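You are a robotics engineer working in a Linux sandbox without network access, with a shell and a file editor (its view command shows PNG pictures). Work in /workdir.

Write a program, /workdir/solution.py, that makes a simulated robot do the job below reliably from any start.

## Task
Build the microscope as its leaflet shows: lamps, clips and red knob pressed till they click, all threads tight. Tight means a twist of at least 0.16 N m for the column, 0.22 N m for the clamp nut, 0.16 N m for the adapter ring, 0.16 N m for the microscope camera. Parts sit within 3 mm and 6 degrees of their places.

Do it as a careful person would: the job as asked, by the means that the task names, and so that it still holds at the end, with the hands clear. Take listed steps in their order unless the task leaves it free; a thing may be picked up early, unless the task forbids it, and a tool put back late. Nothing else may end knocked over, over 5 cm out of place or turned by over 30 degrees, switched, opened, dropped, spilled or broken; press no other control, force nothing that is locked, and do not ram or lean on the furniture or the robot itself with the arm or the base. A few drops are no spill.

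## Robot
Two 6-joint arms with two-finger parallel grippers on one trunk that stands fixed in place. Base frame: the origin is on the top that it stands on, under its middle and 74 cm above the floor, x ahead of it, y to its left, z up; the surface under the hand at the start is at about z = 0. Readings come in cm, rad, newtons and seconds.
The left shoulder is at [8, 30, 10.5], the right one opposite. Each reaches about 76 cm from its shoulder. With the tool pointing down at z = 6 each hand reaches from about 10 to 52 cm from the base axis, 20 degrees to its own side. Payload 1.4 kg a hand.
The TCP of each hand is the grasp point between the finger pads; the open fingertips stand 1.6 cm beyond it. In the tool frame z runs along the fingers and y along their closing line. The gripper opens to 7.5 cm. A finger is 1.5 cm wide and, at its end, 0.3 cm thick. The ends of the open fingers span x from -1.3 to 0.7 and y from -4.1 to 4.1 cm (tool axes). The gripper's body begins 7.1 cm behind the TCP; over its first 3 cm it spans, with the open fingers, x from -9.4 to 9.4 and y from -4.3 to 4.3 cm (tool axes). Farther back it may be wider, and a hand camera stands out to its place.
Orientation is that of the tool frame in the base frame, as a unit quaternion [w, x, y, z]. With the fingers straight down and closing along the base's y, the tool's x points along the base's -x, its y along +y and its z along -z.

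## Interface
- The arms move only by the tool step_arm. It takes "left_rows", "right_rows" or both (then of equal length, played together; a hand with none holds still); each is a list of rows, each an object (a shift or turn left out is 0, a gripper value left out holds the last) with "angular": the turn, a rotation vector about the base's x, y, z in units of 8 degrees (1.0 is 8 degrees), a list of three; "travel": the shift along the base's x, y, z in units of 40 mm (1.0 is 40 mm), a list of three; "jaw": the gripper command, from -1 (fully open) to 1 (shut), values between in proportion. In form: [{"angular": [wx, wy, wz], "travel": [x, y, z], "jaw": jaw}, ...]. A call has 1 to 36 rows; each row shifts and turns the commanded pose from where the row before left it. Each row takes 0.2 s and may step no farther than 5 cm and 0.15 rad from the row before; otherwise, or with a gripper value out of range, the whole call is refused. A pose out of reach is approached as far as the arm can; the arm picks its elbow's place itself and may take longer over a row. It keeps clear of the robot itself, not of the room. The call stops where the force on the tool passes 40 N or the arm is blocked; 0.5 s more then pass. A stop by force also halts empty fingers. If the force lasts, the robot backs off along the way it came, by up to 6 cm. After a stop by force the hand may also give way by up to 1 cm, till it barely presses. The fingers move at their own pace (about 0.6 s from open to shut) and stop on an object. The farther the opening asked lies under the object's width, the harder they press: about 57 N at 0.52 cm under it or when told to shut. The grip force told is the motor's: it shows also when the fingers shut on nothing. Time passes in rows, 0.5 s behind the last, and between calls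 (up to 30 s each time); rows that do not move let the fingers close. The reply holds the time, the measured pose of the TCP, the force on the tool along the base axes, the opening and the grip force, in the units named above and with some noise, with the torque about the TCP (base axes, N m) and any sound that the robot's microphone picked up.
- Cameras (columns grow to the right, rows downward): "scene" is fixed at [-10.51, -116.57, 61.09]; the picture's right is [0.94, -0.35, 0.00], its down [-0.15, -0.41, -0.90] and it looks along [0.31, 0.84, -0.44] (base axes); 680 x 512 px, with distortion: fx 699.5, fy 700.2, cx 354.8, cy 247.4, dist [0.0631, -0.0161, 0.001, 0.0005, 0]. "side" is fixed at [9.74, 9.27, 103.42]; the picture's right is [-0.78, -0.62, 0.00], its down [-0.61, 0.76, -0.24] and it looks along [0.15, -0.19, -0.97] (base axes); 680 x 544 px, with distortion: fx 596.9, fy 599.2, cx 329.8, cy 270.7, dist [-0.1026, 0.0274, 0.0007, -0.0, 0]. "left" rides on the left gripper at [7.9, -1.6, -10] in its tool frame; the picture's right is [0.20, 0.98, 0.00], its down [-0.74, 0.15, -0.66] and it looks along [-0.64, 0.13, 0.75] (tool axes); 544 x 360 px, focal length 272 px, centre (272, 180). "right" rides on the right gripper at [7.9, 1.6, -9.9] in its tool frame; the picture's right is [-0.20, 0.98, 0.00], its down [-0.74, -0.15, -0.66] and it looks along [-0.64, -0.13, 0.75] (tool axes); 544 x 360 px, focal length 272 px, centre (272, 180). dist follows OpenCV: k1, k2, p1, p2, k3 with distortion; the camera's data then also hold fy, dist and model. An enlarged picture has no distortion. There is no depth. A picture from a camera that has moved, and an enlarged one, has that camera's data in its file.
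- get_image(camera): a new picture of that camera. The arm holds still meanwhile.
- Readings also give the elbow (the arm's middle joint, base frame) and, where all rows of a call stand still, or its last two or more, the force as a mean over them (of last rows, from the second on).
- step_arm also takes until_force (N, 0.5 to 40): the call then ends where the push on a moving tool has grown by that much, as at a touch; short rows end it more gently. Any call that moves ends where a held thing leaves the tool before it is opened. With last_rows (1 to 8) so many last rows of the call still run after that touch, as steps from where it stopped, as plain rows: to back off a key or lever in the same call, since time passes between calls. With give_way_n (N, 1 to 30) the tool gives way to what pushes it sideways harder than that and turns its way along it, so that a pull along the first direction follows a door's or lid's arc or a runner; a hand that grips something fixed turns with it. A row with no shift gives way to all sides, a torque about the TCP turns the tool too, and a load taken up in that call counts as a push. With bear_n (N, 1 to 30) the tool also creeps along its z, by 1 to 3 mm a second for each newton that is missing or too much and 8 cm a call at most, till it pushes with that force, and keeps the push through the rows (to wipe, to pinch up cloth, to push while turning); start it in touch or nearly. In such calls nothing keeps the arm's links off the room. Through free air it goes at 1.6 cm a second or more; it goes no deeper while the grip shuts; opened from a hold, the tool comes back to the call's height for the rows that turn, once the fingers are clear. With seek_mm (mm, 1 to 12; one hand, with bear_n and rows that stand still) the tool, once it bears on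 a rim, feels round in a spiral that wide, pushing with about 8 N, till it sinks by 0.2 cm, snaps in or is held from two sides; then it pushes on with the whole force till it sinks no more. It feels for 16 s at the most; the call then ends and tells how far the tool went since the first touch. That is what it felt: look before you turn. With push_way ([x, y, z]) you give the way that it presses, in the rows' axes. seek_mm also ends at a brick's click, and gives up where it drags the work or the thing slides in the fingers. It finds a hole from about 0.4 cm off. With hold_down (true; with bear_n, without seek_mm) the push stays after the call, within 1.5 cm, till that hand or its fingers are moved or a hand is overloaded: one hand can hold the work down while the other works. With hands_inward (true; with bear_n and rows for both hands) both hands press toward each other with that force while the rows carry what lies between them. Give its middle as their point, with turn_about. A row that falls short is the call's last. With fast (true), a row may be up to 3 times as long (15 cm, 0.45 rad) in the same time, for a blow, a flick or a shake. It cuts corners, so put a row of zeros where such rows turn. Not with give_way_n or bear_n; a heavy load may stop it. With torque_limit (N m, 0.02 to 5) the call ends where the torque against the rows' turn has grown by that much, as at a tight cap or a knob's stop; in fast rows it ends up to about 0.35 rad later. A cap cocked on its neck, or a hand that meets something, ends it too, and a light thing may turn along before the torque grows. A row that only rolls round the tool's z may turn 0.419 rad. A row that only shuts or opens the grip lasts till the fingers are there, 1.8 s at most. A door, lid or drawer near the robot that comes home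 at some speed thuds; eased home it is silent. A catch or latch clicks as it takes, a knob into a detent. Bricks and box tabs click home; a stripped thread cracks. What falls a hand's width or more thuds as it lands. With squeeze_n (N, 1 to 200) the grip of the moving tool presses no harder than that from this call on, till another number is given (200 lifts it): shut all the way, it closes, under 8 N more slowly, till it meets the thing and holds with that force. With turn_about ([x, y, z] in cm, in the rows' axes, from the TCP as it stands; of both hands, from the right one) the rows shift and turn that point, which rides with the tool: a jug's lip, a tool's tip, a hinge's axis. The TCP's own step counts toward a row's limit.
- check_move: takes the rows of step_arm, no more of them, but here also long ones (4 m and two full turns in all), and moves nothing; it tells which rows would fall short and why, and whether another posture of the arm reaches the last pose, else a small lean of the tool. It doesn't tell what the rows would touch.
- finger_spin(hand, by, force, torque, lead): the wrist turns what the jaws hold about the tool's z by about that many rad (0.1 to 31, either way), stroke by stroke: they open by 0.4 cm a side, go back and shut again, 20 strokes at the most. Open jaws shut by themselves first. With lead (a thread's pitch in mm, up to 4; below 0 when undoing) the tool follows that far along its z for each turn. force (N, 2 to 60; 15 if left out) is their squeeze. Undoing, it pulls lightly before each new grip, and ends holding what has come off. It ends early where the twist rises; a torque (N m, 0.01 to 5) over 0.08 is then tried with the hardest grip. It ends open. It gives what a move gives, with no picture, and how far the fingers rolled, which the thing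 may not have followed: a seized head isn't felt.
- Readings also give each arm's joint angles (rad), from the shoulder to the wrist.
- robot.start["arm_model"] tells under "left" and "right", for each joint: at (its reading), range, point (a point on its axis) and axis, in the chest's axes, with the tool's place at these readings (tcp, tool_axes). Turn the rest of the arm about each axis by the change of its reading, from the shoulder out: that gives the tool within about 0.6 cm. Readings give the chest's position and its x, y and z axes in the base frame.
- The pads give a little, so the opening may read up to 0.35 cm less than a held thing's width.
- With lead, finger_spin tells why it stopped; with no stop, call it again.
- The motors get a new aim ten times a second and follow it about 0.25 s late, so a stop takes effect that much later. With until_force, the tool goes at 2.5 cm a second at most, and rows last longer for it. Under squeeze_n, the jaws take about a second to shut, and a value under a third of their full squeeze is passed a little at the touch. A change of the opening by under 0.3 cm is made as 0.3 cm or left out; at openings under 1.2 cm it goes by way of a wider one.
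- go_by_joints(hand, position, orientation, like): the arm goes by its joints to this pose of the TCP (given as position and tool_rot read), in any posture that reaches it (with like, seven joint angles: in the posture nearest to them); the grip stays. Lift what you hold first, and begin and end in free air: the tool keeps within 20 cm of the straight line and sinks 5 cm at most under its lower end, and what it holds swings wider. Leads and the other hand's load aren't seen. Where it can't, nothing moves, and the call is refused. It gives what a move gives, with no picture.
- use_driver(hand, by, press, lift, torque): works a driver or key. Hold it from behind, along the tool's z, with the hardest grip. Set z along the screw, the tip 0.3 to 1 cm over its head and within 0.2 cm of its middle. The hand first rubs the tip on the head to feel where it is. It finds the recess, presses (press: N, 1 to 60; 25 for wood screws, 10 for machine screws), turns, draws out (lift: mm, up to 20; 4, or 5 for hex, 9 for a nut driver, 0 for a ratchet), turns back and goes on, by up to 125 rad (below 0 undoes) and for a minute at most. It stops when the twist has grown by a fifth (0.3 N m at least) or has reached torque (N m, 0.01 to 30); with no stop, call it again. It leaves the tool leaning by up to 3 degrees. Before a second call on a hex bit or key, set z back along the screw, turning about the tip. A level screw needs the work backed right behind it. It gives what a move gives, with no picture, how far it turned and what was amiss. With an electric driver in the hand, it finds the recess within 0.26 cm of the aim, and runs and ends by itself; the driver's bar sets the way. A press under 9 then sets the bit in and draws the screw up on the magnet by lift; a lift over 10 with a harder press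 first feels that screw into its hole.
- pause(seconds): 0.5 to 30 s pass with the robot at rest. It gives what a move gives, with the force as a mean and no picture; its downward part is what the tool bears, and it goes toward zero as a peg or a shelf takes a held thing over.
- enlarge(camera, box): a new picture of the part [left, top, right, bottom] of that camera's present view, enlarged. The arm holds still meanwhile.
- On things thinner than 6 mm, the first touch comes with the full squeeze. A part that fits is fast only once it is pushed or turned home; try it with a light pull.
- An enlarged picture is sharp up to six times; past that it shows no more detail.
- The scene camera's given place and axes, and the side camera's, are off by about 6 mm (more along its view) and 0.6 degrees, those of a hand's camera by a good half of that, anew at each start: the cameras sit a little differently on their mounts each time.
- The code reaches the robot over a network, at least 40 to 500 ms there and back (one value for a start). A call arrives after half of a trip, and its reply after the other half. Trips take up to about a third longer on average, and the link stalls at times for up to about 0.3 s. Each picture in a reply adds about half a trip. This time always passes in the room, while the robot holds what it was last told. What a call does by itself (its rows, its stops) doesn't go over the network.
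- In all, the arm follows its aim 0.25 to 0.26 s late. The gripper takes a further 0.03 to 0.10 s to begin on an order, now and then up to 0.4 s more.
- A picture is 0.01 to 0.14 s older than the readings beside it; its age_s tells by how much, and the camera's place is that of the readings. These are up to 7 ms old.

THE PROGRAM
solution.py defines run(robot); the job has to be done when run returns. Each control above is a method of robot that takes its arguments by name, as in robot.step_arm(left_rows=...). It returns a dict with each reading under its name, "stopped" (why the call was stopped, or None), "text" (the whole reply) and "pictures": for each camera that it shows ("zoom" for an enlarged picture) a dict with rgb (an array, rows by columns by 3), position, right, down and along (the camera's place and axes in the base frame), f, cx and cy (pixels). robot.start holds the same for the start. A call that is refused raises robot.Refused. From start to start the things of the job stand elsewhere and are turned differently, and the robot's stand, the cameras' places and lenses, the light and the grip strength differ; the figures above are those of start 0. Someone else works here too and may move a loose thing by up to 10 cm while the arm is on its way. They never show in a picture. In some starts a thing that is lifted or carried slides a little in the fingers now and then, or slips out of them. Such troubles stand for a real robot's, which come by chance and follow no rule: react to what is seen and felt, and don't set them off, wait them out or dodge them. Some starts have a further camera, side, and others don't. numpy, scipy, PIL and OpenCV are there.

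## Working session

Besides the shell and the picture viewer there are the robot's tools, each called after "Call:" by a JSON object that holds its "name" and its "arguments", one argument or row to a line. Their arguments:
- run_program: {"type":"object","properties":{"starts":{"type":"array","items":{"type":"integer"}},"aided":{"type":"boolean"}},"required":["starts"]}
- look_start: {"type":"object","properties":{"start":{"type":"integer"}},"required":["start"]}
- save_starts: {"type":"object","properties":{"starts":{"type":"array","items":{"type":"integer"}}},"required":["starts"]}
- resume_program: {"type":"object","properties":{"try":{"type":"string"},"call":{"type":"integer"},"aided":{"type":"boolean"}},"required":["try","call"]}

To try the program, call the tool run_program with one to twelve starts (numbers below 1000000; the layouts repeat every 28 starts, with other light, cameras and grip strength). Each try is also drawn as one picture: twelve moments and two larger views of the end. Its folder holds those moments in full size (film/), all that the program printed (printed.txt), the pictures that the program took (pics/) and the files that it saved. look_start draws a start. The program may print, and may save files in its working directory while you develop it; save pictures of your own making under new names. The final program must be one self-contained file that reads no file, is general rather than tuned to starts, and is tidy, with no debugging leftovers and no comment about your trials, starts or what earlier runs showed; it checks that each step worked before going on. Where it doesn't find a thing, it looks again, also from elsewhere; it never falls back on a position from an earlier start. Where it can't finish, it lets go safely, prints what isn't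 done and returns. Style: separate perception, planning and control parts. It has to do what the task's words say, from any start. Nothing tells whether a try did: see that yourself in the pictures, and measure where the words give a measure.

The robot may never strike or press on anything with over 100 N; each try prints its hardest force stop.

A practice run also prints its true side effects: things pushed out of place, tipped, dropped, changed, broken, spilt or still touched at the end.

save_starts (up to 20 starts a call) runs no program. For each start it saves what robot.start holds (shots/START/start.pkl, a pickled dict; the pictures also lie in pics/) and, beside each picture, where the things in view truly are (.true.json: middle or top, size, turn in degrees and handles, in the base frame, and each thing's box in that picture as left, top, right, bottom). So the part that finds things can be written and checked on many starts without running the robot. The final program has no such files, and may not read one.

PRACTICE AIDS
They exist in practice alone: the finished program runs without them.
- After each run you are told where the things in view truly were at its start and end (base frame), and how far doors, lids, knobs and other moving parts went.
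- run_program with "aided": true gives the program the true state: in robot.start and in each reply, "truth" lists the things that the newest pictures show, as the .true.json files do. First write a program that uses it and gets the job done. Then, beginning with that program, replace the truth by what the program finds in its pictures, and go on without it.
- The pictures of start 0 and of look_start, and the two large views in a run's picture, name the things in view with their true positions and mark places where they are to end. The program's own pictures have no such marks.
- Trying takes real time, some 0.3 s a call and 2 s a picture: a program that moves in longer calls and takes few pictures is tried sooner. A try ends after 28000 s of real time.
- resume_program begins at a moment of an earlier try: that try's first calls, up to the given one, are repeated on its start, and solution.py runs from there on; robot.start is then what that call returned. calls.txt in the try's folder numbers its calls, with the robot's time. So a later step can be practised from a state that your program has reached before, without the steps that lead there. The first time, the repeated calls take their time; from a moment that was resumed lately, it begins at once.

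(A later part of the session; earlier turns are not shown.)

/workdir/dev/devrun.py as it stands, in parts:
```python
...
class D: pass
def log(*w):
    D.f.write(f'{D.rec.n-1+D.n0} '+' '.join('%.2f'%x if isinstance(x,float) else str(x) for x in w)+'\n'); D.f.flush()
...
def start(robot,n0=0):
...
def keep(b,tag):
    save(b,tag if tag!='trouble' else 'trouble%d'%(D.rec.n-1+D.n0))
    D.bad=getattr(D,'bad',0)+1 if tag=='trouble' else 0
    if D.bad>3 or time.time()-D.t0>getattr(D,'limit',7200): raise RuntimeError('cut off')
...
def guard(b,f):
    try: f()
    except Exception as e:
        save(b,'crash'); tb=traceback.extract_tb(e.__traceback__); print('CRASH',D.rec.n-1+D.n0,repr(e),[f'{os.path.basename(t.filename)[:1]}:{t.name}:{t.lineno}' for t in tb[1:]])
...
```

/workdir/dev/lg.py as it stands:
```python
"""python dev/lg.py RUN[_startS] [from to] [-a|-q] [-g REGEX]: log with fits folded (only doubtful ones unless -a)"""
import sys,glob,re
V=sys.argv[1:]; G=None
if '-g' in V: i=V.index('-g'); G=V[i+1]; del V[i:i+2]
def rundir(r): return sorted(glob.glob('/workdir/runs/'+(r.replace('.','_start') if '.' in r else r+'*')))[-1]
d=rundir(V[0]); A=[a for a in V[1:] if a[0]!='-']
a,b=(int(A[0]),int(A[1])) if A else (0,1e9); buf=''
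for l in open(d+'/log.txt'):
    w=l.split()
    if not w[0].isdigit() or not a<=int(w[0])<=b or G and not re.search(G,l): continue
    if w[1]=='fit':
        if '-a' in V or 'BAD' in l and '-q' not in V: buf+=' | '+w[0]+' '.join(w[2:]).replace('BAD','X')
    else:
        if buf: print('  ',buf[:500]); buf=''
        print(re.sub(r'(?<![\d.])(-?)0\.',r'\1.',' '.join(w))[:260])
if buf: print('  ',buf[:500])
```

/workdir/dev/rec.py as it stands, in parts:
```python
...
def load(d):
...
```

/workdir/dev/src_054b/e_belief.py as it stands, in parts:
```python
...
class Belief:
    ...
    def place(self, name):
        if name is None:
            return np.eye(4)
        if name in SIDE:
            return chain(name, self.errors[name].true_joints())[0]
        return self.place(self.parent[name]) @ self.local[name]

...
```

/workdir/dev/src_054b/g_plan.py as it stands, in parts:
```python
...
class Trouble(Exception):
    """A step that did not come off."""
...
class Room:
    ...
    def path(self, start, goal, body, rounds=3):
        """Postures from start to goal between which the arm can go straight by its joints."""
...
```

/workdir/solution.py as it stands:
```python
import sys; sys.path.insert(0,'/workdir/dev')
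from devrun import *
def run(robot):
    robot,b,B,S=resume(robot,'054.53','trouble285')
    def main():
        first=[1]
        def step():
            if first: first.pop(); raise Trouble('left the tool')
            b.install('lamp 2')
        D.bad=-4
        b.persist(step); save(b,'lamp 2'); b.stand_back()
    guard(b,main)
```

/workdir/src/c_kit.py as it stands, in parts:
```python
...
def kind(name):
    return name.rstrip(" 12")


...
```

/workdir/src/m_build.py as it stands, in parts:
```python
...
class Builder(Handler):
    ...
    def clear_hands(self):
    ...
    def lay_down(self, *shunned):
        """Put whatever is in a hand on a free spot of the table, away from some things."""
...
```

Call:
{"name": "resume_program", "arguments": {
  "try": "054_start53",
  "call": 285
}}

```text
start 53: the program ran to its end; ended at 655 s after 81 calls; force stops 0; side effects: none; picture: runs/055_start53/film.png
truly, at the start (base frame, cm): microscope base middle [28.9, -17.2, 2.0], turned -94.0 degrees; stage plate middle [30.6, -48.1, 1.8], turned -90.0 degrees; collar middle [18.9, 6.8, 0.6], turned -93.0 degrees; lamp bracket middle [29.1, -1.7, 1.0], turned -92.0 degrees; ring light middle [45.1, -29.8, 1.1], turned -84.0 degrees; spacer tube middle [17.0, -3.5, 2.3], turned -86.0 degrees; focus arm middle [29.6, -30.8, 2.0], turned -91.0 degrees; screen bracket middle [44.4, 3.5, 0.9], turned -111.0 degrees; brass washer middle [32.1, -39.9, 1.7], turned -90.0 degrees; zoom lens middle [36.0, 13.8, 4.8], turned -89.0 degrees; small monitor middle [46.0, -49.0, 4.4], turned -90.0 degrees; stage clip middle [38.9, -48.5, 1.9], turned -90.0 degrees; spot lamp middle [38.4, -38.8, 4.4], turned -90.0 degrees; stage clip middle [39.0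, -53.0, 1.9], turned -90.0 degrees; spot lamp middle [38.4, -43.5, 4.4], turned -90.0 degrees; dimmer knob middle [28.9, 9.5, 0.9], turned -75.0 degrees
truly, at the end (base frame, cm): microscope base middle [28.9, -17.2, 2.0], turned -94.0 degrees; stage plate middle [26.4, -17.1, 2.3], turned 50.0 degrees; collar middle [18.9, 6.8, 0.6], turned -93.0 degrees; lamp bracket middle [29.1, -1.7, 1.0], turned -92.0 degrees; ring light middle [45.1, -29.8, 1.1], turned -84.0 degrees; spacer tube middle [17.0, -3.5, 2.3], turned -86.0 degrees; focus arm middle [29.7, -30.8, 2.0], turned -91.0 degrees; screen bracket middle [44.4, 3.5, 0.9], turned -111.0 degrees; brass washer middle [32.1, -39.9, 1.7], turned -90.0 degrees; zoom lens middle [36.0, 13.8, 4.8], turned -89.0 degrees; small monitor middle [45.9, -49.0, 4.4], turned -90.0 degrees; stage clip middle [29.0, -15.1, 3.1], turned -94.0 degrees; spot lamp middle [32.3, -11.7, 5.6], turned -95.0 degrees; stage clip middle [28.7, -19.4, 3.1], turned -94.0 degrees; spot lamp middle [31.4, -23.3, 5.6], turned -95.0 degrees; dimmer knob middle [19.9, -22.4, 3.2], turned -52.0 degrees
```

```bash
cd /workdir; python dev/lg.py 055 -q | cut -c1-150
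```

```text
285 TROUBLE left the tool
285 SAVED trouble285 wall 0 cpu 0
291 looking for lamp 2 [ 38.36 -44.32 . ]
294 sighting lamp 2 9 .57 .58 .93 [ 38.74 -44.36] 2.11 [-.11 -.95 -.28]
294 looking for lamp 2 [ 36.15 -44.79 1.99]
297 sighting lamp 2 12 .56 .56 .93 [ 38.62 -44.3 ] 2.16 [-.11 -.95 -.29]
297 found lamp 2 [ 38.62 -44.3 2.16 55.65 -54.79 -64.84]
303 sized up lamp 2 [np.True_, np.True_] [ 38.62 -44.35 2.29] [-.11 -.95 -.29]
305 TAKE lamp 2 right -43.07 16.58 1.00 (0, 0)
311 at grasp [ .06 -.09 .04 -.03 -.04 .14]
312 width 1.39 1.50
314 in hand True [.03 .01 .1 .08 .09 .32] force [ .9 .2 -.9]
317 remeasured right 1 [ .17 .03 2.02 .54 -.08 -.49]
320 remeasured left [ .17 .05 2.04 .6 -.16 -.31]
324 aligned [ .04 -.05 1.37 -.2 -.19 -.14]
325 lowered .10 [ .04 .03 .33 -.39 -.16 -.02] [-2.8 -1.3 4.3]
327 squaring [ .02 .02 .33 -.4 -.17 .03]
330 let go [ .02 .02 .33 -.4 -.17 .03]
332 END lamp 2 [ .04 . .15 2.68 .03 -14.83]
332 REDO lamp 2
335 TAKE lamp 2 right 11.93 76.58 .95 (0, 0)
342 at grasp [ .02 -.04 .09 .07 .05 .01]
343 width 1.40 1.50
345 remeasured right 1 [ -.03 -.04 .13 1.96 .1 -22.12]
348 remeasured left [ .01 -.03 .16 2.12 -.11 -22.02]
350 squaring [ -. -.03 .16 2.21 -.02 -22.01]
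354 squaring [ .03 -.02 .15 2.47 .32 -.05]
355 push 10 [.39 .1 8.77] [ .07 -.1 .02 2.45 .52 -.06] False None
356 push 15 [ .65 .11 13.76] [ .08 -.14 -.07 2.4 .52 -.14] False None
357 push 20 [ .97 .72 17.81] [ .15 -.19 -.13 2.19 .45 -.26] False None
358 push 24 [ 1.14 1.16 21.36] [ .15 -.21 -.2 2.14 .45 -.34] True None
362 let go [ .05 .05 .03 2.38 .49 -.45]
364 END lamp 2 [ .02 -. -. .03 .03 -. ]
364 SAVED lamp 2 wall 130 cpu 36
```

```bash
cd /workdir && cat > dev/drops.py <<'EOF'
"""dev only: fresh start in which some parts are let fall on purpose, to practise finding and taking them again"""
import sys; sys.path.insert(0,'/workdir/dev')
from devrun import *
PLAN={60:{'lamp 1':7,'lens':0},67:{'spacer':7,'monitor':0},80:{'column':0,'camera':7},81:{'clip 2':8,'nut':7},
      111:{'lamp 2':0,'lens':6},62:{'knob':7,'monitor':6},56:{'collar':7,'washer':7},57:{'clip 1':0,'spacer':0},
      58:{'column':6,'adapter':7},70:{'plate':7,'screen bracket':6}}
def run(robot):
    plan=dict(PLAN.get(int(os.getcwd().split('start')[-1]),{})); dropped=set()
    b=Builder(start(robot)); D.limit=8400
    send,pick,persist=Arm.send,b.pick_up,b.persist
    def let_fall(arm,name):
        send(arm,[],opening=min(b.load.grip.width+1.2,OPEN),rest=3); dropped.add(name); del plan[name]
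        log('DROPPED',name,b.belief.place(name)[:3,3]); raise Trouble('practice drop')
    def pick_up(name,choices):
        pick(name,choices)
        if plan.get(name)==0: let_fall(b.arms[b.load.hand],name)
    def sending(arm,aims,*a,**k):
        l=b.load
        if l and l.hand==arm.hand and plan.get(l.name) and len(aims)>plan[l.name]+2 and not a and not k:
            send(arm,aims[:plan[l.name]]); let_fall(arm,l.name)
        return send(arm,aims,*a,**k)
    def persisting(step,*a):
        try: return persist(step,*a)
        except (Trouble,RuntimeError) as e:
            if not a or a[0] not in dropped or kind(a[0]) not in('clip','lamp','knob','plate','monitor','washer') or time.time()-D.t0>D.limit: raise
            log('SKIPPED',a[0],e); print('SKIPPED',a[0]); D.bad=0; b.sought.clear(); b.unproven.clear()
            b.attempt=3; b.lay_down(); b.clear_hands(); b.look_over=lambda:None
    Arm.send,b.pick_up,b.persist=sending,pick_up,persisting
    def keep6(b_,tag):
        if tag=='trouble' and getattr(D,'bad',0)>=3 and b_.attempt<5: D.bad=2
        keep(b_,tag)
    import m_build; m_build.checkpoint=keep6
    guard(b,b.build)
EOF
cp dev/drops.py solution.py; rm -rf dev/src_056; cp -r src dev/src_056
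```

```text
(no output)
```

```bash
cd /workdir && cat solution.py && ls runs | tail -5 && ls dev | head -100 && wc -l src/*.py
```

```text
"""dev only: fresh start in which some parts are let fall on purpose, to practise finding and taking them again"""
import sys; sys.path.insert(0,'/workdir/dev')
from devrun import *
PLAN={60:{'lamp 1':7,'lens':0},67:{'spacer':7,'monitor':0},80:{'column':0,'camera':7},81:{'clip 2':8,'nut':7},
      111:{'lamp 2':0,'lens':6},62:{'knob':7,'monitor':6},56:{'collar':7,'washer':7},57:{'clip 1':0,'spacer':0},
      58:{'column':6,'adapter':7},70:{'plate':7,'screen bracket':6}}
def run(robot):
    plan=dict(PLAN.get(int(os.getcwd().split('start')[-1]),{})); dropped=set()
    b=Builder(start(robot)); D.limit=8400
    send,pick,persist=Arm.send,b.pick_up,b.persist
    def let_fall(arm,name):
        send(arm,[],opening=min(b.load.grip.width+1.2,OPEN),rest=3); dropped.add(name); del plan[name]
        log('DROPPED',name,b.belief.place(name)[:3,3]); raise Trouble('practice drop')
    def pick_up(name,choices):
        pick(name,choices)
        if plan.get(name)==0: let_fall(b.arms[b.load.hand],name)
    def sending(arm,aims,*a,**k):
        l=b.load
        if l and l.hand==arm.hand and plan.get(l.name) and len(aims)>plan[l.name]+2 and not a and not k:
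            send(arm,aims[:plan[l.name]]); let_fall(arm,l.name)
        return send(arm,aims,*a,**k)
    def persisting(step,*a):
        try: return persist(step,*a)
        except (Trouble,RuntimeError) as e:
            if not a or a[0] not in dropped or kind(a[0]) not in('clip','lamp','knob','plate','monitor','washer') or time.time()-D.t0>D.limit: raise
            log('SKIPPED',a[0],e); print('SKIPPED',a[0]); D.bad=0; b.sought.clear(); b.unproven.clear()
            b.attempt=3; b.lay_down(); b.clear_hands(); b.look_over=lambda:None
    Arm.send,b.pick_up,b.persist=sending,pick_up,persisting
    def keep6(b_,tag):
        if tag=='trouble' and getattr(D,'bad',0)>=3 and b_.attempt<5: D.bad=2
        keep(b_,tag)
    import m_build; m_build.checkpoint=keep6
    guard(b,b.build)
054_start39
054_start52
054_start53
054_start83
055_start53
D.pkl
Z.pkl
__pycache__
build.py
devrun.py
drift.py
drops.py
ends.py
fake.py
fitdev.py
lg.py
meas.py
off.py
old_j_job.txt
ov.py
pm.py
probe.py
rec.py
replay.py
shapefit.py
show.py
simple.py
smoke.py
src_045
src_046
src_053
src_054
src_054b
src_056
st.py
stops.py
sub.py
txt.py
yaws.py
yaws2.py
   192 src/a_geometry.py
   236 src/b_solids.py
   199 src/c_kit.py
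   188 src/d_sight.py
   191 src/e_belief.py
   310 src/f_find.py
   260 src/g_plan.py
   528 src/h_grasp.py
   192 src/i_control.py
   281 src/j_crew.py
   407 src/k_job.py
   194 src/l_screw.py
   275 src/m_build.py
  3453 total
```

Call:
{"name": "run_program", "arguments": {
  "starts": [60,67,80,81,111,62,56,57,58,70,71,72]
}}

```text
start 60: the program ran to its end; ended at 1894 s after 1225 calls; force stops 0; side effects: none; picture: runs/056_start60/film.png
truly, at the start (base frame, cm): microscope base middle [37.1, -7.4, 2.0], turned -83.0 degrees; stage plate middle [24.7, -38.0, 1.8], turned -102.0 degrees; collar middle [15.8, 12.3, 0.6], turned -105.0 degrees; lamp bracket middle [27.5, 9.1, 1.0], turned -89.0 degrees; ring light middle [42.9, -21.7, 1.1], turned -90.0 degrees; spacer tube middle [29.1, 17.3, 2.3], turned -95.0 degrees; focus arm middle [29.6, -21.2, 2.0], turned -90.0 degrees; screen bracket middle [46.6, 12.4, 0.9], turned -82.0 degrees; brass washer middle [27.9, -30.3, 1.7], turned -102.0 degrees; zoom lens middle [37.1, 21.4, 4.8], turned -89.0 degrees; small monitor middle [39.6, -42.1, 4.4], turned -102.0 degrees; stage clip middle [32.8, -40.2, 1.9], turned -102.0 degrees; spot lamp middle [34.3, -30.6, 4.4], turned -102.0 degrees; stage clip middle [31.9, -44.6, 1.9], turned -102.0 degrees; spot lamp middle [33.4, -35.2, 4.4], turned -102.0 degrees; dimmer knob middle [38.3, 11.8, 0.9], turned -76.0 degrees
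truly, at the end (base frame, cm): microscope base middle [37.1, -7.4, 2.0], turned -83.0 degrees; stage plate middle [34.6, -7.7, 2.3], turned -46.0 degrees; collar middle [44.5, -6.5, 8.2], turned 160.0 degrees; lamp bracket middle [38.8, -7.3, 9.8], turned -83.0 degrees; ring light middle [34.6, -7.8, 10.1], turned -137.0 degrees; spacer tube middle [44.5, -6.5, 13.0], turned -107.0 degrees; focus arm middle [39.1, -7.2, 17.2], turned -83.0 degrees; screen bracket middle [45.3, -13.3, 20.2], turned -83.0 degrees; brass washer middle [44.5, -6.5, 21.0], turned -27.0 degrees; zoom lens middle [34.6, -7.8, 17.0], turned -100.0 degrees; small monitor middle [45.6, -15.9, 23.5], turned -83.0 degrees; stage clip middle [36.8, -5.2, 3.1], turned -83.0 degrees; spot lamp middle [39.4, -1.3, 5.6], turned -83.0 degrees; stage clip middle [37.3, -9.6, 3.1], turned -84.0 degrees; spot lamp middle [40.8, -12.8, 5.6], turned -84.0 degrees; dimmer knob middle [29.4, -14.2, 3.2], turned -2.0 degrees

start 67: the program ran to its end; ended at 6177 s after 2255 calls; force stops 0; side effects: none; picture: runs/056_start67/film.png
truly, at the start (base frame, cm): microscope base middle [34.8, -5.9, 2.0], turned -89.0 degrees; stage plate middle [30.1, -40.0, 1.8], turned -92.0 degrees; collar middle [30.3, 22.3, 0.6], turned -51.0 degrees; lamp bracket middle [26.3, 8.0, 1.0], turned -90.0 degrees; ring light middle [35.5, -20.1, 1.1], turned -96.0 degrees; spacer tube middle [21.9, 15.7, 2.3], turned -85.0 degrees; focus arm middle [22.8, -20.3, 2.0], turned -80.0 degrees; screen bracket middle [46.3, 13.0, 0.9], turned -82.0 degrees; brass washer middle [32.0, -31.9, 1.7], turned -92.0 degrees; zoom lens middle [41.2, 26.5, 4.8], turned -72.0 degrees; small monitor middle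 [45.4, -41.6, 4.4], turned -92.0 degrees; stage clip middle [38.4, -40.8, 1.9], turned -92.0 degrees; spot lamp middle [38.4, -31.1, 4.4], turned -92.0 degrees; stage clip middle [38.3, -45.3, 1.9], turned -92.0 degrees; spot lamp middle [38.2, -35.8, 4.4], turned -92.0 degrees; dimmer knob middle [29.9, 16.7, 0.9], turned -91.0 degrees
truly, at the end (base frame, cm): microscope base middle [34.8, -5.9, 2.0], turned -89.0 degrees; stage plate middle [32.2, -6.0, 2.3], turned -65.0 degrees; collar middle [42.3, -5.8, 8.2], turned -68.0 degrees; lamp bracket middle [36.5, -5.9, 9.8], turned -89.0 degrees; ring light middle [32.3, -6.0, 10.2], turned -78.0 degrees; spacer tube middle [42.3, -5.8, 13.0], turned -53.0 degrees; focus arm middle [36.8, -6.0, 17.2], turned -88.0 degrees; screen bracket middle [42.4, -12.6, 20.2], turned -89.0 degrees; brass washer middle [42.3, -5.8, 21.0], turned -74.0 degrees; zoom lens middle [32.2, -6.2, 17.0], turned 24.0 degrees; small monitor middle [50.0, -42.0, 2.6], turned -82.0 degrees; stage clip middle [34.7, -3.7, 3.1], turned -89.0 degrees; spot lamp middle [37.7, 0.0, 5.6], turned -89.0 degrees; stage clip middle [34.8, -8.1, 3.1], turned -89.0 degrees; spot lamp middle [37.9, -11.6, 5.6], turned -89.0 degrees; dimmer knob middle [26.4, -11.8, 3.2], turned 167.0 degrees
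CRASH 2255 RuntimeError('cut off') ['m:build:19', 's:persisting:23', 'm:persist:249', 's:keep6:31', 'd:keep:32']

start 80: the program ran to its end; ended at 1442 s after 874 calls; force stops 0; side effects: none; picture: runs/056_start80/film.png
truly, at the start (base frame, cm): microscope base middle [28.9, -6.7, 2.0], turned -95.0 degrees; stage plate middle [18.8, -38.3, 1.8], turned -94.0 degrees; collar middle [15.7, 9.5, 0.6], turned -82.0 degrees; lamp bracket middle [30.6, 8.5, 1.0], turned -91.0 degrees; ring light middle [44.8, -25.1, 1.1], turned -74.0 degrees; spacer tube middle [30.8, 16.4, 2.3], turned -86.0 degrees; focus arm middle [30.4, -22.1, 2.0], turned -89.0 degrees; screen bracket middle [43.7, 18.1, 0.9], turned -96.0 degrees; brass washer middle [21.0, -30.2, 1.7], turned -94.0 degrees; zoom lens middle [31.8, 22.6, 4.8], turned -107.0 degrees; small monitor middle [34.1, -40.5, 4.4], turned -94.0 degrees; stage clip middle [27.1, -39.4, 1.9], turned -94.0 degrees; spot lamp middle [27.4, -29.7, 4.4], turned -94.0 degrees; stage clip middle [26.8, -43.9, 1.9], turned -94.0 degrees; spot lamp middle [27.1, -34.4, 4.4], turned -94.0 degrees; dimmer knob middle [35.8, 16.5, 0.9], turned -89.0 degrees
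truly, at the end (base frame, cm): microscope base middle [28.9, -6.7, 2.0], turned -95.0 degrees; stage plate middle [26.4, -6.4, 2.3], turned -34.0 degrees; collar middle [36.4, -7.3, 8.2], turned -152.0 degrees; lamp bracket middle [30.6, -7.0, 9.8], turned -93.0 degrees; ring light middle [26.4, -6.8, 10.2], turned -83.0 degrees; spacer tube middle [36.4, -7.3, 13.0], turned -130.0 degrees; focus arm middle [30.9, -6.9, 17.3], turned -95.0 degrees; screen bracket middle [35.9, -14.2, 20.2], turned -94.0 degrees; brass washer middle [36.4, -7.4, 21.0], turned 72.0 degrees; zoom lens middle [26.4, -6.4, 17.0], turned -131.0 degrees; small monitor middle [34.1, -40.4, 4.4], turned -94.0 degrees; stage clip middle [29.1, -4.5, 3.1], turned -95.0 degrees; spot lamp middle [32.4, -1.1, 5.6], turned -96.0 degrees; stage clip middle [28.7, -8.8, 3.1], turned -96.0 degrees; spot lamp middle [31.4, -12.7, 5.6], turned -96.0 degrees; dimmer knob middle [20.0, -11.7, 3.2], turned 139.0 degrees
CRASH 874 RuntimeError('cut off') ['m:build:19', 's:persisting:23', 'm:persist:249', 's:keep6:31', 'd:keep:32']

start 81: the program ran to its end; ended at 1364 s after 313 calls; force stops 0; side effects: none; picture: runs/056_start81/film.png
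truly, at the start (base frame, cm): microscope base middle [28.9, -17.2, 2.0], turned -94.0 degrees; stage plate middle [30.6, -48.1, 1.8], turned -90.0 degrees; collar middle [18.9, 6.8, 0.6], turned -93.0 degrees; lamp bracket middle [29.1, -1.7, 1.0], turned -92.0 degrees; ring light middle [45.1, -29.8, 1.1], turned -84.0 degrees; spacer tube middle [17.0, -3.5, 2.3], turned -86.0 degrees; focus arm middle [29.6, -30.8, 2.0], turned -91.0 degrees; screen bracket middle [44.4, 3.5, 0.9], turned -111.0 degrees; brass washer middle [32.1, -39.9, 1.7], turned -90.0 degrees; zoom lens middle [36.0, 13.8, 4.8], turned -89.0 degrees; small monitor middle [46.0, -49.0, 4.4], turned -90.0 degrees; stage clip middle [38.9, -48.5, 1.9], turned -90.0 degrees; spot lamp middle [38.4, -38.8, 4.4], turned -90.0 degrees; stage clip middle [39.0, -53.0, 1.9], turned -90.0 degrees; spot lamp middle [38.4, -43.5, 4.4], turned -90.0 degrees; dimmer knob middle [28.9, 9.5, 0.9], turned -75.0 degrees
truly, at the end (base frame, cm): microscope base middle [28.9, -17.2, 2.0], turned -94.0 degrees; stage plate middle [26.4, -17.1, 2.3], turned -46.0 degrees; collar middle [18.9, 6.8, 0.6], turned -93.0 degrees; lamp bracket middle [29.1, -1.7, 1.0], turned -92.0 degrees; ring light middle [45.1, -29.8, 1.1], turned -84.0 degrees; spacer tube middle [17.0, -3.5, 2.3], turned -86.0 degrees; focus arm middle [29.6, -30.8, 2.0], turned -91.0 degrees; screen bracket middle [44.4, 3.5, 0.9], turned -111.0 degrees; brass washer middle [32.1, -39.9, 1.7], turned -90.0 degrees; zoom lens middle [36.0, 13.8, 4.8], turned -89.0 degrees; small monitor middle [45.9, -49.0, 4.4], turned -90.0 degrees; stage clip middle [29.0, -15.1, 3.1], turned -94.0 degrees; spot lamp middle [38.4, -38.8, 4.4], turned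 -90.0 degrees; stage clip middle [36.8, -43.8, 1.3], turned -140.0 degrees; spot lamp middle [38.4, -43.5, 4.4], turned -90.0 degrees; dimmer knob middle [19.9, -22.4, 3.2], turned -60.0 degrees
  return _methods._mean(a, axis=axis, dtype=dtype,
  ret = um.true_divide(
CRASH 313 ValueError('zero-size array to reduction operation maximum which has no identity') ['m:build:19', 's:persisting:23', 'm:persist:245', 'm:recover:223', 'j:find_again:216', 'j:find_all:196', 'j:find:188', 'j:look_at:134', 'j:look_round:143', 'f:search:297', 'f:sightings:279', 'f:likeness:133', 'f:agreement:48', '_:_amax:43']

start 111: the program ran to its end; ended at 2347 s after 1397 calls; force stops 1, the hardest at 47 N; side effects: none; picture: runs/056_start111/film.png
truly, at the start (base frame, cm): microscope base middle [32.1, -7.1, 2.0], turned -98.0 degrees; stage plate middle [25.1, -39.0, 1.8], turned -92.0 degrees; collar middle [23.7, 14.9, 0.6], turned -93.0 degrees; lamp bracket middle [28.0, 7.3, 1.0], turned -90.0 degrees; ring light middle [41.1, -22.6, 1.1], turned -101.0 degrees; spacer tube middle [31.9, 17.2, 2.3], turned -93.0 degrees; focus arm middle [27.1, -21.8, 2.0], turned -96.0 degrees; screen bracket middle [42.3, 13.6, 0.9], turned -85.0 degrees; brass washer middle [27.0, -30.9, 1.7], turned -92.0 degrees; zoom lens middle [34.2, 23.1, 4.8], turned -88.0 degrees; small monitor middle [40.4, -40.6, 4.4], turned -92.0 degrees; stage clip middle [33.4, -39.8, 1.9], turned -92.0 degrees; spot lamp middle [33.4, -30.1, 4.4], turned -92.0 degrees; stage clip middle [33.2, -44.3, 1.9], turned -92.0 degrees; spot lamp middle [33.2, -34.8, 4.4], turned -92.0 degrees; dimmer knob middle [36.2, 13.7, 0.9], turned -90.0 degrees
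truly, at the end (base frame, cm): microscope base middle [32.1, -7.1, 2.0], turned -98.0 degrees; stage plate middle [29.7, -6.8, 2.3], turned 58.0 degrees; collar middle [39.5, -8.2, 8.2], turned -170.0 degrees; lamp bracket middle [33.8, -7.3, 9.8], turned -98.0 degrees; ring light middle [29.6, -6.7, 10.1], turned -125.0 degrees; spacer tube middle [39.5, -8.2, 13.0], turned -119.0 degrees; focus arm middle [34.1, -7.4, 17.2], turned -99.0 degrees; screen bracket middle [38.4, -15.0, 20.2], turned -99.0 degrees; brass washer middle [39.6, -8.2, 21.0], turned -72.0 degrees; zoom lens middle [29.7, -6.7, 17.0], turned -45.0 degrees; small monitor middle [38.0, -17.5, 23.4], turned -99.0 degrees; stage clip middle [32.4, -4.9, 3.1], turned -98.0 degrees; spot lamp middle [36.0, -1.8, 5.6], turned -99.0 degrees; stage clip middle [31.8, -9.3, 3.1], turned -97.0 degrees; spot lamp middle [34.3, -13.3, 5.6], turned -98.0 degrees; dimmer knob middle [22.9, -11.6, 3.2], turned -165.0 degrees

start 62: the program ran to its end; ended at 2841 s after 1599 calls; force stops 0; side effects: none; picture: runs/056_start62/film.png
truly, at the start (base frame, cm): microscope base middle [34.8, -6.7, 2.0], turned -96.0 degrees; stage plate middle [30.4, -40.0, 1.8], turned -94.0 degrees; collar middle [14.9, 5.5, 0.6], turned -64.0 degrees; lamp bracket middle [30.2, 8.6, 1.0], turned -87.0 degrees; ring light middle [43.8, -21.5, 1.1], turned -111.0 degrees; spacer tube middle [25.0, 16.4, 2.3], turned -72.0 degrees; focus arm middle [28.8, -22.0, 2.0], turned -86.0 degrees; screen bracket middle [46.3, 12.7, 0.9], turned -79.0 degrees; brass washer middle [32.6, -32.0, 1.7], turned -94.0 degrees; zoom lens middle [38.5, 26.7, 4.8], turned -72.0 degrees; small monitor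 middle [45.7, -42.1, 4.4], turned -94.0 degrees; stage clip middle [38.7, -41.1, 1.9], turned -94.0 degrees; spot lamp middle [38.9, -31.4, 4.4], turned -94.0 degrees; stage clip middle [38.4, -45.6, 1.9], turned -94.0 degrees; spot lamp middle [38.6, -36.1, 4.4], turned -94.0 degrees; dimmer knob middle [34.0, 15.4, 0.9], turned -104.0 degrees
truly, at the end (base frame, cm): microscope base middle [34.8, -6.7, 2.0], turned -95.0 degrees; stage plate middle [32.3, -6.5, 2.3], turned -84.0 degrees; collar middle [42.3, -7.5, 8.2], turned -111.0 degrees; lamp bracket middle [36.5, -7.0, 9.8], turned -95.0 degrees; ring light middle [32.3, -6.6, 10.1], turned -88.0 degrees; spacer tube middle [42.3, -7.5, 13.0], turned -95.0 degrees; focus arm middle [36.8, -7.0, 17.2], turned -95.0 degrees; screen bracket middle [41.7, -14.3, 20.2], turned -95.0 degrees; brass washer middle [42.3, -7.5, 21.0], turned -92.0 degrees; zoom lens middle [32.3, -6.6, 17.0], turned -69.0 degrees; small monitor middle [36.9, 13.3, 0.7], turned 151.0 degrees; stage clip middle [35.0, -4.6, 3.1], turned -95.0 degrees; spot lamp middle [38.4, -1.3, 5.6], turned -96.0 degrees; stage clip middle [34.6, -8.9, 3.1], turned -95.0 degrees; spot lamp middle [37.3, -12.8, 5.6], turned -96.0 degrees; dimmer knob middle [19.3, 5.8, 0.9], turned -139.0 degrees
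SKIPPED knob
SKIPPED monitor

start 56: the program ran to its end; ended at 2466 s after 1469 calls; force stops 0; side effects: none; picture: runs/056_start56/film.png
truly, at the start (base frame, cm): microscope base middle [37.6, -6.6, 2.0], turned -84.0 degrees; stage plate middle [25.7, -41.9, 1.8], turned -75.0 degrees; collar middle [12.3, 4.8, 0.6], turned -98.0 degrees; lamp bracket middle [28.3, 8.7, 1.0], turned -92.0 degrees; ring light middle [44.2, -21.2, 1.1], turned -75.0 degrees; spacer tube middle [22.8, 17.0, 2.3], turned -99.0 degrees; focus arm middle [30.8, -21.0, 2.0], turned -89.0 degrees; screen bracket middle [45.6, 17.5, 0.9], turned -104.0 degrees; brass washer middle [25.2, -33.6, 1.7], turned -75.0 degrees; zoom lens middle [34.6, 21.3, 4.8], turned -89.0 degrees; small monitor middle [40.9, -39.0, 4.4], turned -75.0 degrees; stage clip middle [34.0, -40.3, 1.9], turned -75.0 degrees; spot lamp middle [31.1, -31.0, 4.4], turned -75.0 degrees; stage clip middle [35.1, -44.7, 1.9], turned -75.0 degrees; spot lamp middle [32.3, -35.6, 4.4], turned -75.0 degrees; dimmer knob middle [32.1, 15.3, 0.9], turned -65.0 degrees
truly, at the end (base frame, cm): microscope base middle [37.6, -6.6, 2.0], turned -84.0 degrees; stage plate middle [35.0, -6.8, 2.3], turned 73.0 degrees; collar middle [45.0, -5.8, 8.2], turned -141.0 degrees; lamp bracket middle [39.2, -6.5, 9.8], turned -84.0 degrees; ring light middle [35.1, -6.9, 10.2], turned -37.0 degrees; spacer tube middle [45.0, -5.8, 13.0], turned -75.0 degrees; focus arm middle [39.6, -6.3, 17.3], turned -85.0 degrees; screen bracket middle [45.6, -12.7, 20.2], turned -85.0 degrees; brass washer middle [38.4, -22.0, 0.2], turned -49.0 degrees; zoom lens middle [35.0, -6.7, 17.0], turned -178.0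 degrees; small monitor middle [45.8, -15.2, 23.5], turned -85.0 degrees; stage clip middle [37.3, -4.4, 3.1], turned -84.0 degrees; spot lamp middle [40.0, -0.5, 5.6], turned -85.0 degrees; stage clip middle [37.8, -8.8, 3.1], turned -84.0 degrees; spot lamp middle [41.2, -12.0, 5.6], turned -85.0 degrees; dimmer knob middle [29.7, -13.2, 3.2], turned -16.0 degrees
SKIPPED washer

start 57: the program ran to its end; ended at 2937 s after 456 calls; force stops 0; side effects: none; picture: runs/056_start57/film.png
truly, at the start (base frame, cm): microscope base middle [32.2, -7.7, 2.0], turned -97.0 degrees; stage plate middle [32.0, -42.8, 1.8], turned -90.0 degrees; collar middle [24.8, 19.3, 0.6], turned -99.0 degrees; lamp bracket middle [27.2, 6.9, 1.0], turned -92.0 degrees; ring light middle [40.3, -25.1, 1.1], turned -68.0 degrees; spacer tube middle [30.3, 14.9, 2.3], turned -68.0 degrees; focus arm middle [26.5, -22.3, 2.0], turned -91.0 degrees; screen bracket middle [44.2, 16.5, 0.9], turned -97.0 degrees; brass washer middle [33.6, -34.6, 1.7], turned -90.0 degrees; zoom lens middle [31.7, 22.1, 4.8], turned -113.0 degrees; small monitor middle [47.4, -43.8, 4.4], turned -90.0 degrees; stage clip middle [40.4, -43.3, 1.9], turned -90.0 degrees; spot lamp middle [39.9, -33.6, 4.4], turned -90.0 degrees; stage clip middle [40.4, -47.8, 1.9], turned -90.0 degrees; spot lamp middle [39.9, -38.3, 4.4], turned -90.0 degrees; dimmer knob middle [38.0, 11.9, 0.9], turned -81.0 degrees
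truly, at the end (base frame, cm): microscope base middle [32.2, -7.7, 2.0], turned -97.0 degrees; stage plate middle [29.7, -7.4, 2.3], turned 11.0 degrees; collar middle [24.8, 19.3, 0.6], turned -99.0 degrees; lamp bracket middle [27.2, 6.9, 1.0], turned -92.0 degrees; ring light middle [40.3, -25.1, 1.1], turned -68.0 degrees; spacer tube middle [30.3, 14.9, 2.3], turned -68.0 degrees; focus arm middle [26.5, -22.3, 2.0], turned -91.0 degrees; screen bracket middle [44.2, 16.5, 0.9], turned -97.0 degrees; brass washer middle [33.6, -34.6, 1.7], turned -90.0 degrees; zoom lens middle [31.7, 22.1, 4.8], turned -113.0 degrees; small monitor middle [47.4, -43.8, 4.4], turned -90.0 degrees; stage clip middle [40.4, -43.3, 1.9], turned -90.0 degrees; spot lamp middle [39.9, -33.6, 4.4], turned -90.0 degrees; stage clip middle [40.4, -47.8, 1.9], turned -90.0 degrees; spot lamp middle [39.9, -38.3, 4.4], turned -90.0 degrees; dimmer knob middle [23.1, -12.5, 3.2], turned -45.0 degrees
  return _methods._mean(a, axis=axis, dtype=dtype,
  ret = um.true_divide(
CRASH 456 ValueError('zero-size array to reduction operation maximum which has no identity') ['m:build:19', 's:persisting:23', 'm:persist:245', 'm:recover:223', 'j:find_again:216', 'j:find_all:196', 'j:find:188', 'j:look_at:134', 'j:look_round:143', 'f:search:297', 'f:sightings:279', 'f:likeness:133', 'f:agreement:48', '_:_amax:43']

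start 58: the program ran to its end; ended at 4574 s after 1625 calls; force stops 0; side effects: none; picture: runs/056_start58/film.png
truly, at the start (base frame, cm): microscope base middle [33.8, -8.3, 2.0], turned -91.0 degrees; stage plate middle [23.2, -37.8, 1.8], turned -107.0 degrees; collar middle [22.7, 17.5, 0.6], turned -94.0 degrees; lamp bracket middle [31.7, 7.6, 1.0], turned -85.0 degrees; ring light middle [43.0, -21.2, 1.1], turned -90.0 degrees; spacer tube middle [27.9, 19.0, 2.3], turned -109.0 degrees; focus arm middle [27.5, -21.1, 2.0], turned -92.0 degrees; screen bracket middle [45.0, 17.7, 0.9], turned -99.0 degrees; brass washer middle [27.2, -30.4, 1.7], turned -107.0 degrees; zoom lens middle [34.1, 22.5, 4.8], turned -80.0 degrees; small monitor middle [37.6, -43.3, 4.4], turned -107.0 degrees; stage clip middle [31.0, -40.8, 1.9], turned -107.0 degrees; spot lamp middle [33.5, -31.4, 4.4], turned -107.0 degrees; stage clip middle [29.7, -45.1, 1.9], turned -107.0 degrees; spot lamp middle [32.1, -35.9, 4.4], turned -107.0 degrees; dimmer knob middle [34.0, 16.8, 0.9], turned -95.0 degrees
truly, at the end (base frame, cm): microscope base middle [33.8, -8.3, 2.0], turned -91.0 degrees; stage plate middle [31.3, -8.2, 2.3], turned 75.0 degrees; collar middle [41.3, -8.4, 8.2], turned -161.0 degrees; lamp bracket middle [35.5, -8.6, 9.8], turned -89.0 degrees; ring light middle [31.2, -8.7, 10.2], turned -113.0 degrees; spacer tube middle [41.3, -8.5, 13.0], turned -115.0 degrees; focus arm middle [35.9, -8.5, 17.2], turned -90.0 degrees; screen bracket middle [41.0, -15.3, 20.2], turned -93.0 degrees; brass washer middle [41.4, -8.4, 21.0], turned -56.0 degrees; zoom lens middle [31.3, -8.5, 17.0], turned -122.0 degrees; small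 monitor middle [37.6, -43.3, 4.4], turned -107.0 degrees; stage clip middle [33.9, -6.1, 3.1], turned -92.0 degrees; spot lamp middle [37.0, -2.5, 5.6], turned -92.0 degrees; stage clip middle [33.8, -10.5, 3.1], turned -91.0 degrees; spot lamp middle [36.7, -14.1, 5.6], turned -92.0 degrees; dimmer knob middle [25.2, -13.9, 3.2], turned -150.0 degrees
CRASH 1625 RuntimeError('cut off') ['m:build:19', 's:persisting:23', 'm:persist:249', 's:keep6:31', 'd:keep:32']

start 70: the program ran to its end; ended at 916 s after 662 calls; force stops 0; side effects: none; picture: runs/056_start70/film.png
truly, at the start (base frame, cm): microscope base middle [35.4, -6.3, 2.0], turned -86.0 degrees; stage plate middle [32.4, -37.7, 1.8], turned -93.0 degrees; collar middle [13.1, 2.8, 0.6], turned -61.0 degrees; lamp bracket middle [29.3, 8.9, 1.0], turned -92.0 degrees; ring light middle [44.2, -20.0, 1.1], turned -97.0 degrees; spacer tube middle [31.3, 15.6, 2.3], turned -86.0 degrees; focus arm middle [30.7, -21.3, 2.0], turned -89.0 degrees; screen bracket middle [45.0, 17.0, 0.9], turned -107.0 degrees; brass washer middle [34.4, -29.6, 1.7], turned -93.0 degrees; zoom lens middle [31.4, 23.4, 4.8], turned -85.0 degrees; small monitor middle [47.7, -39.4, 4.4], turned -93.0 degrees; stage clip middle [40.7, -38.6, 1.9], turned -93.0 degrees; spot lamp middle [40.7, -28.9, 4.4], turned -93.0 degrees; stage clip middle [40.5, -43.1, 1.9], turned -93.0 degrees; spot lamp middle [40.5, -33.6, 4.4], turned -93.0 degrees; dimmer knob middle [37.2, 17.4, 0.9], turned -96.0 degrees
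truly, at the end (base frame, cm): microscope base middle [35.4, -6.3, 2.0], turned -86.0 degrees; stage plate middle [32.9, -6.5, 2.3], turned -32.0 degrees; collar middle [42.9, -5.9, 8.3], turned -122.0 degrees; lamp bracket middle [37.1, -6.2, 9.6], turned -86.0 degrees; ring light middle [32.8, -6.5, 9.8], turned -111.0 degrees; spacer tube middle [42.9, -5.9, 13.2], turned -141.0 degrees; focus arm middle [37.5, -6.2, 17.3], turned -86.0 degrees; screen bracket middle [42.5, 16.7, 1.4], turned -98.0 degrees; brass washer middle [34.3, -29.6, 1.7], turned -92.0 degrees; zoom lens middle [31.9, 5.9, 4.8], turned -115.0 degrees; small monitor middle [47.7, -39.4, 4.4], turned -93.0 degrees; stage clip middle [35.3, -4.1, 3.1], turned -86.0 degrees; spot lamp middle [38.1, -0.3, 5.6], turned -86.0 degrees; stage clip middle [35.5, -8.5, 3.1], turned -86.0 degrees; spot lamp middle [38.8, -11.9, 5.6], turned -87.0 degrees; dimmer knob middle [27.3, -12.6, 3.2], turned -76.0 degrees
CRASH 662 RuntimeError('cut off') ['m:build:19', 's:persisting:23', 'm:persist:249', 's:keep6:31', 'd:keep:32']

start 71: the program ran to its end; ended at 2079 s after 1267 calls; force stops 0; side effects: none; picture: runs/056_start71/film.png
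truly, at the start (base frame, cm): microscope base middle [31.6, -10.4, 2.0], turned -90.0 degrees; stage plate middle [18.5, -46.4, 1.8], turned -78.0 degrees; collar middle [19.9, 11.2, 0.6], turned -103.0 degrees; lamp bracket middle [24.8, 3.7, 1.0], turned -92.0 degrees; ring light middle [38.4, -26.7, 1.1], turned -86.0 degrees; spacer tube middle [13.7, -1.0, 2.3], turned -124.0 degrees; focus arm middle [20.4, -24.8, 2.0], turned -108.0 degrees; screen bracket middle [39.2, 7.9, 0.9], turned -88.0 degrees; brass washer middle [18.3, -38.0, 1.7], turned -78.0 degrees; zoom lens middle [26.3, 17.8, 4.8], turned -77.0 degrees; small monitor middle [33.7, -44.1, 4.4], turned -78.0 degrees; stage clip middle [26.8, -45.1, 1.9], turned -78.0 degrees; spot lamp middle [24.3, -35.7, 4.4], turned -78.0 degrees; stage clip middle [27.7, -49.5, 1.9], turned -78.0 degrees; spot lamp middle [25.3, -40.3, 4.4], turned -78.0 degrees; dimmer knob middle [33.9, 12.5, 0.9], turned -108.0 degrees
truly, at the end (base frame, cm): microscope base middle [31.6, -10.4, 2.0], turned -90.0 degrees; stage plate middle [29.1, -10.5, 2.3], turned 90.0 degrees; collar middle [39.1, -10.4, 8.2], turned -179.0 degrees; lamp bracket middle [33.3, -10.4, 9.8], turned -90.0 degrees; ring light middle [29.1, -10.4, 10.2], turned -129.0 degrees; spacer tube middle [39.1, -10.4, 13.0], turned 144.0 degrees; focus arm middle [33.6, -10.4, 17.3], turned -90.0 degrees; screen bracket middle [39.1, -17.2, 20.2], turned -90.0 degrees; brass washer middle [39.0, -10.3, 21.0], turned 61.0 degrees; zoom lens middle [29.1, -10.4, 17.0], turned 180.0 degrees; small monitor middle [39.0, -19.7, 23.5], turned -90.0 degrees; stage clip middle [31.5, -8.2, 3.1], turned -89.0 degrees; spot lamp middle [34.6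, -4.6, 5.6], turned -90.0 degrees; stage clip middle [31.6, -12.6, 3.1], turned -90.0 degrees; spot lamp middle [34.6, -16.2, 5.6], turned -90.0 degrees; dimmer knob middle [23.1, -16.2, 3.2], turned -31.0 degrees

start 72: the program ran to its end; ended at 2022 s after 1261 calls; force stops 0; side effects: none; picture: runs/056_start72/film.png
truly, at the start (base frame, cm): microscope base middle [36.2, -8.0, 2.0], turned -87.0 degrees; stage plate middle [19.7, -42.5, 1.8], turned -91.0 degrees; collar middle [12.5, 5.8, 0.6], turned -91.0 degrees; lamp bracket middle [31.1, 7.1, 1.0], turned -80.0 degrees; ring light middle [37.6, -26.1, 1.1], turned -84.0 degrees; spacer tube middle [30.3, 15.4, 2.3], turned -127.0 degrees; focus arm middle [25.2, -24.0, 2.0], turned -77.0 degrees; screen bracket middle [44.1, 11.7, 0.9], turned -91.0 degrees; brass washer middle [21.5, -34.4, 1.7], turned -91.0 degrees; zoom lens middle [33.9, 23.5, 4.8], turned -76.0 degrees; small monitor middle [35.0, -43.9, 4.4], turned -91.0 degrees; stage clip middle [28.0, -43.2, 1.9], turned -91.0 degrees; spot lamp middle [27.8, -33.5, 4.4], turned -91.0 degrees; stage clip middle [27.9, -47.7, 1.9], turned -91.0 degrees; spot lamp middle [27.7, -38.2, 4.4], turned -91.0 degrees; dimmer knob middle [38.3, 16.0, 0.9], turned -94.0 degrees
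truly, at the end (base frame, cm): microscope base middle [36.2, -8.0, 2.0], turned -86.0 degrees; stage plate middle [33.7, -8.2, 2.3], turned -26.0 degrees; collar middle [43.7, -7.6, 8.2], turned -166.0 degrees; lamp bracket middle [37.9, -7.9, 9.8], turned -87.0 degrees; ring light middle [33.7, -8.1, 10.2], turned -50.0 degrees; spacer tube middle [43.7, -7.6, 13.0], turned -166.0 degrees; focus arm middle [38.3, -7.9, 17.2], turned -87.0 degrees; screen bracket middle [44.1, -14.4, 20.2], turned -87.0 degrees; brass washer middle [43.7, -7.5, 21.0], turned -133.0 degrees; zoom lens middle [33.7, -8.1, 17.0], turned -138.0 degrees; small monitor middle [44.2, -16.9, 23.5], turned -87.0 degrees; stage clip middle [36.1, -5.8, 3.1], turned -87.0 degrees; spot lamp middle [38.9, -2.0, 5.6], turned -87.0 degrees; stage clip middle [36.3, -10.2, 3.1], turned -86.0 degrees; spot lamp middle [39.6, -13.6, 5.6], turned -86.0 degrees; dimmer knob middle [28.1, -14.3, 3.2], turned -144.0 degrees
```

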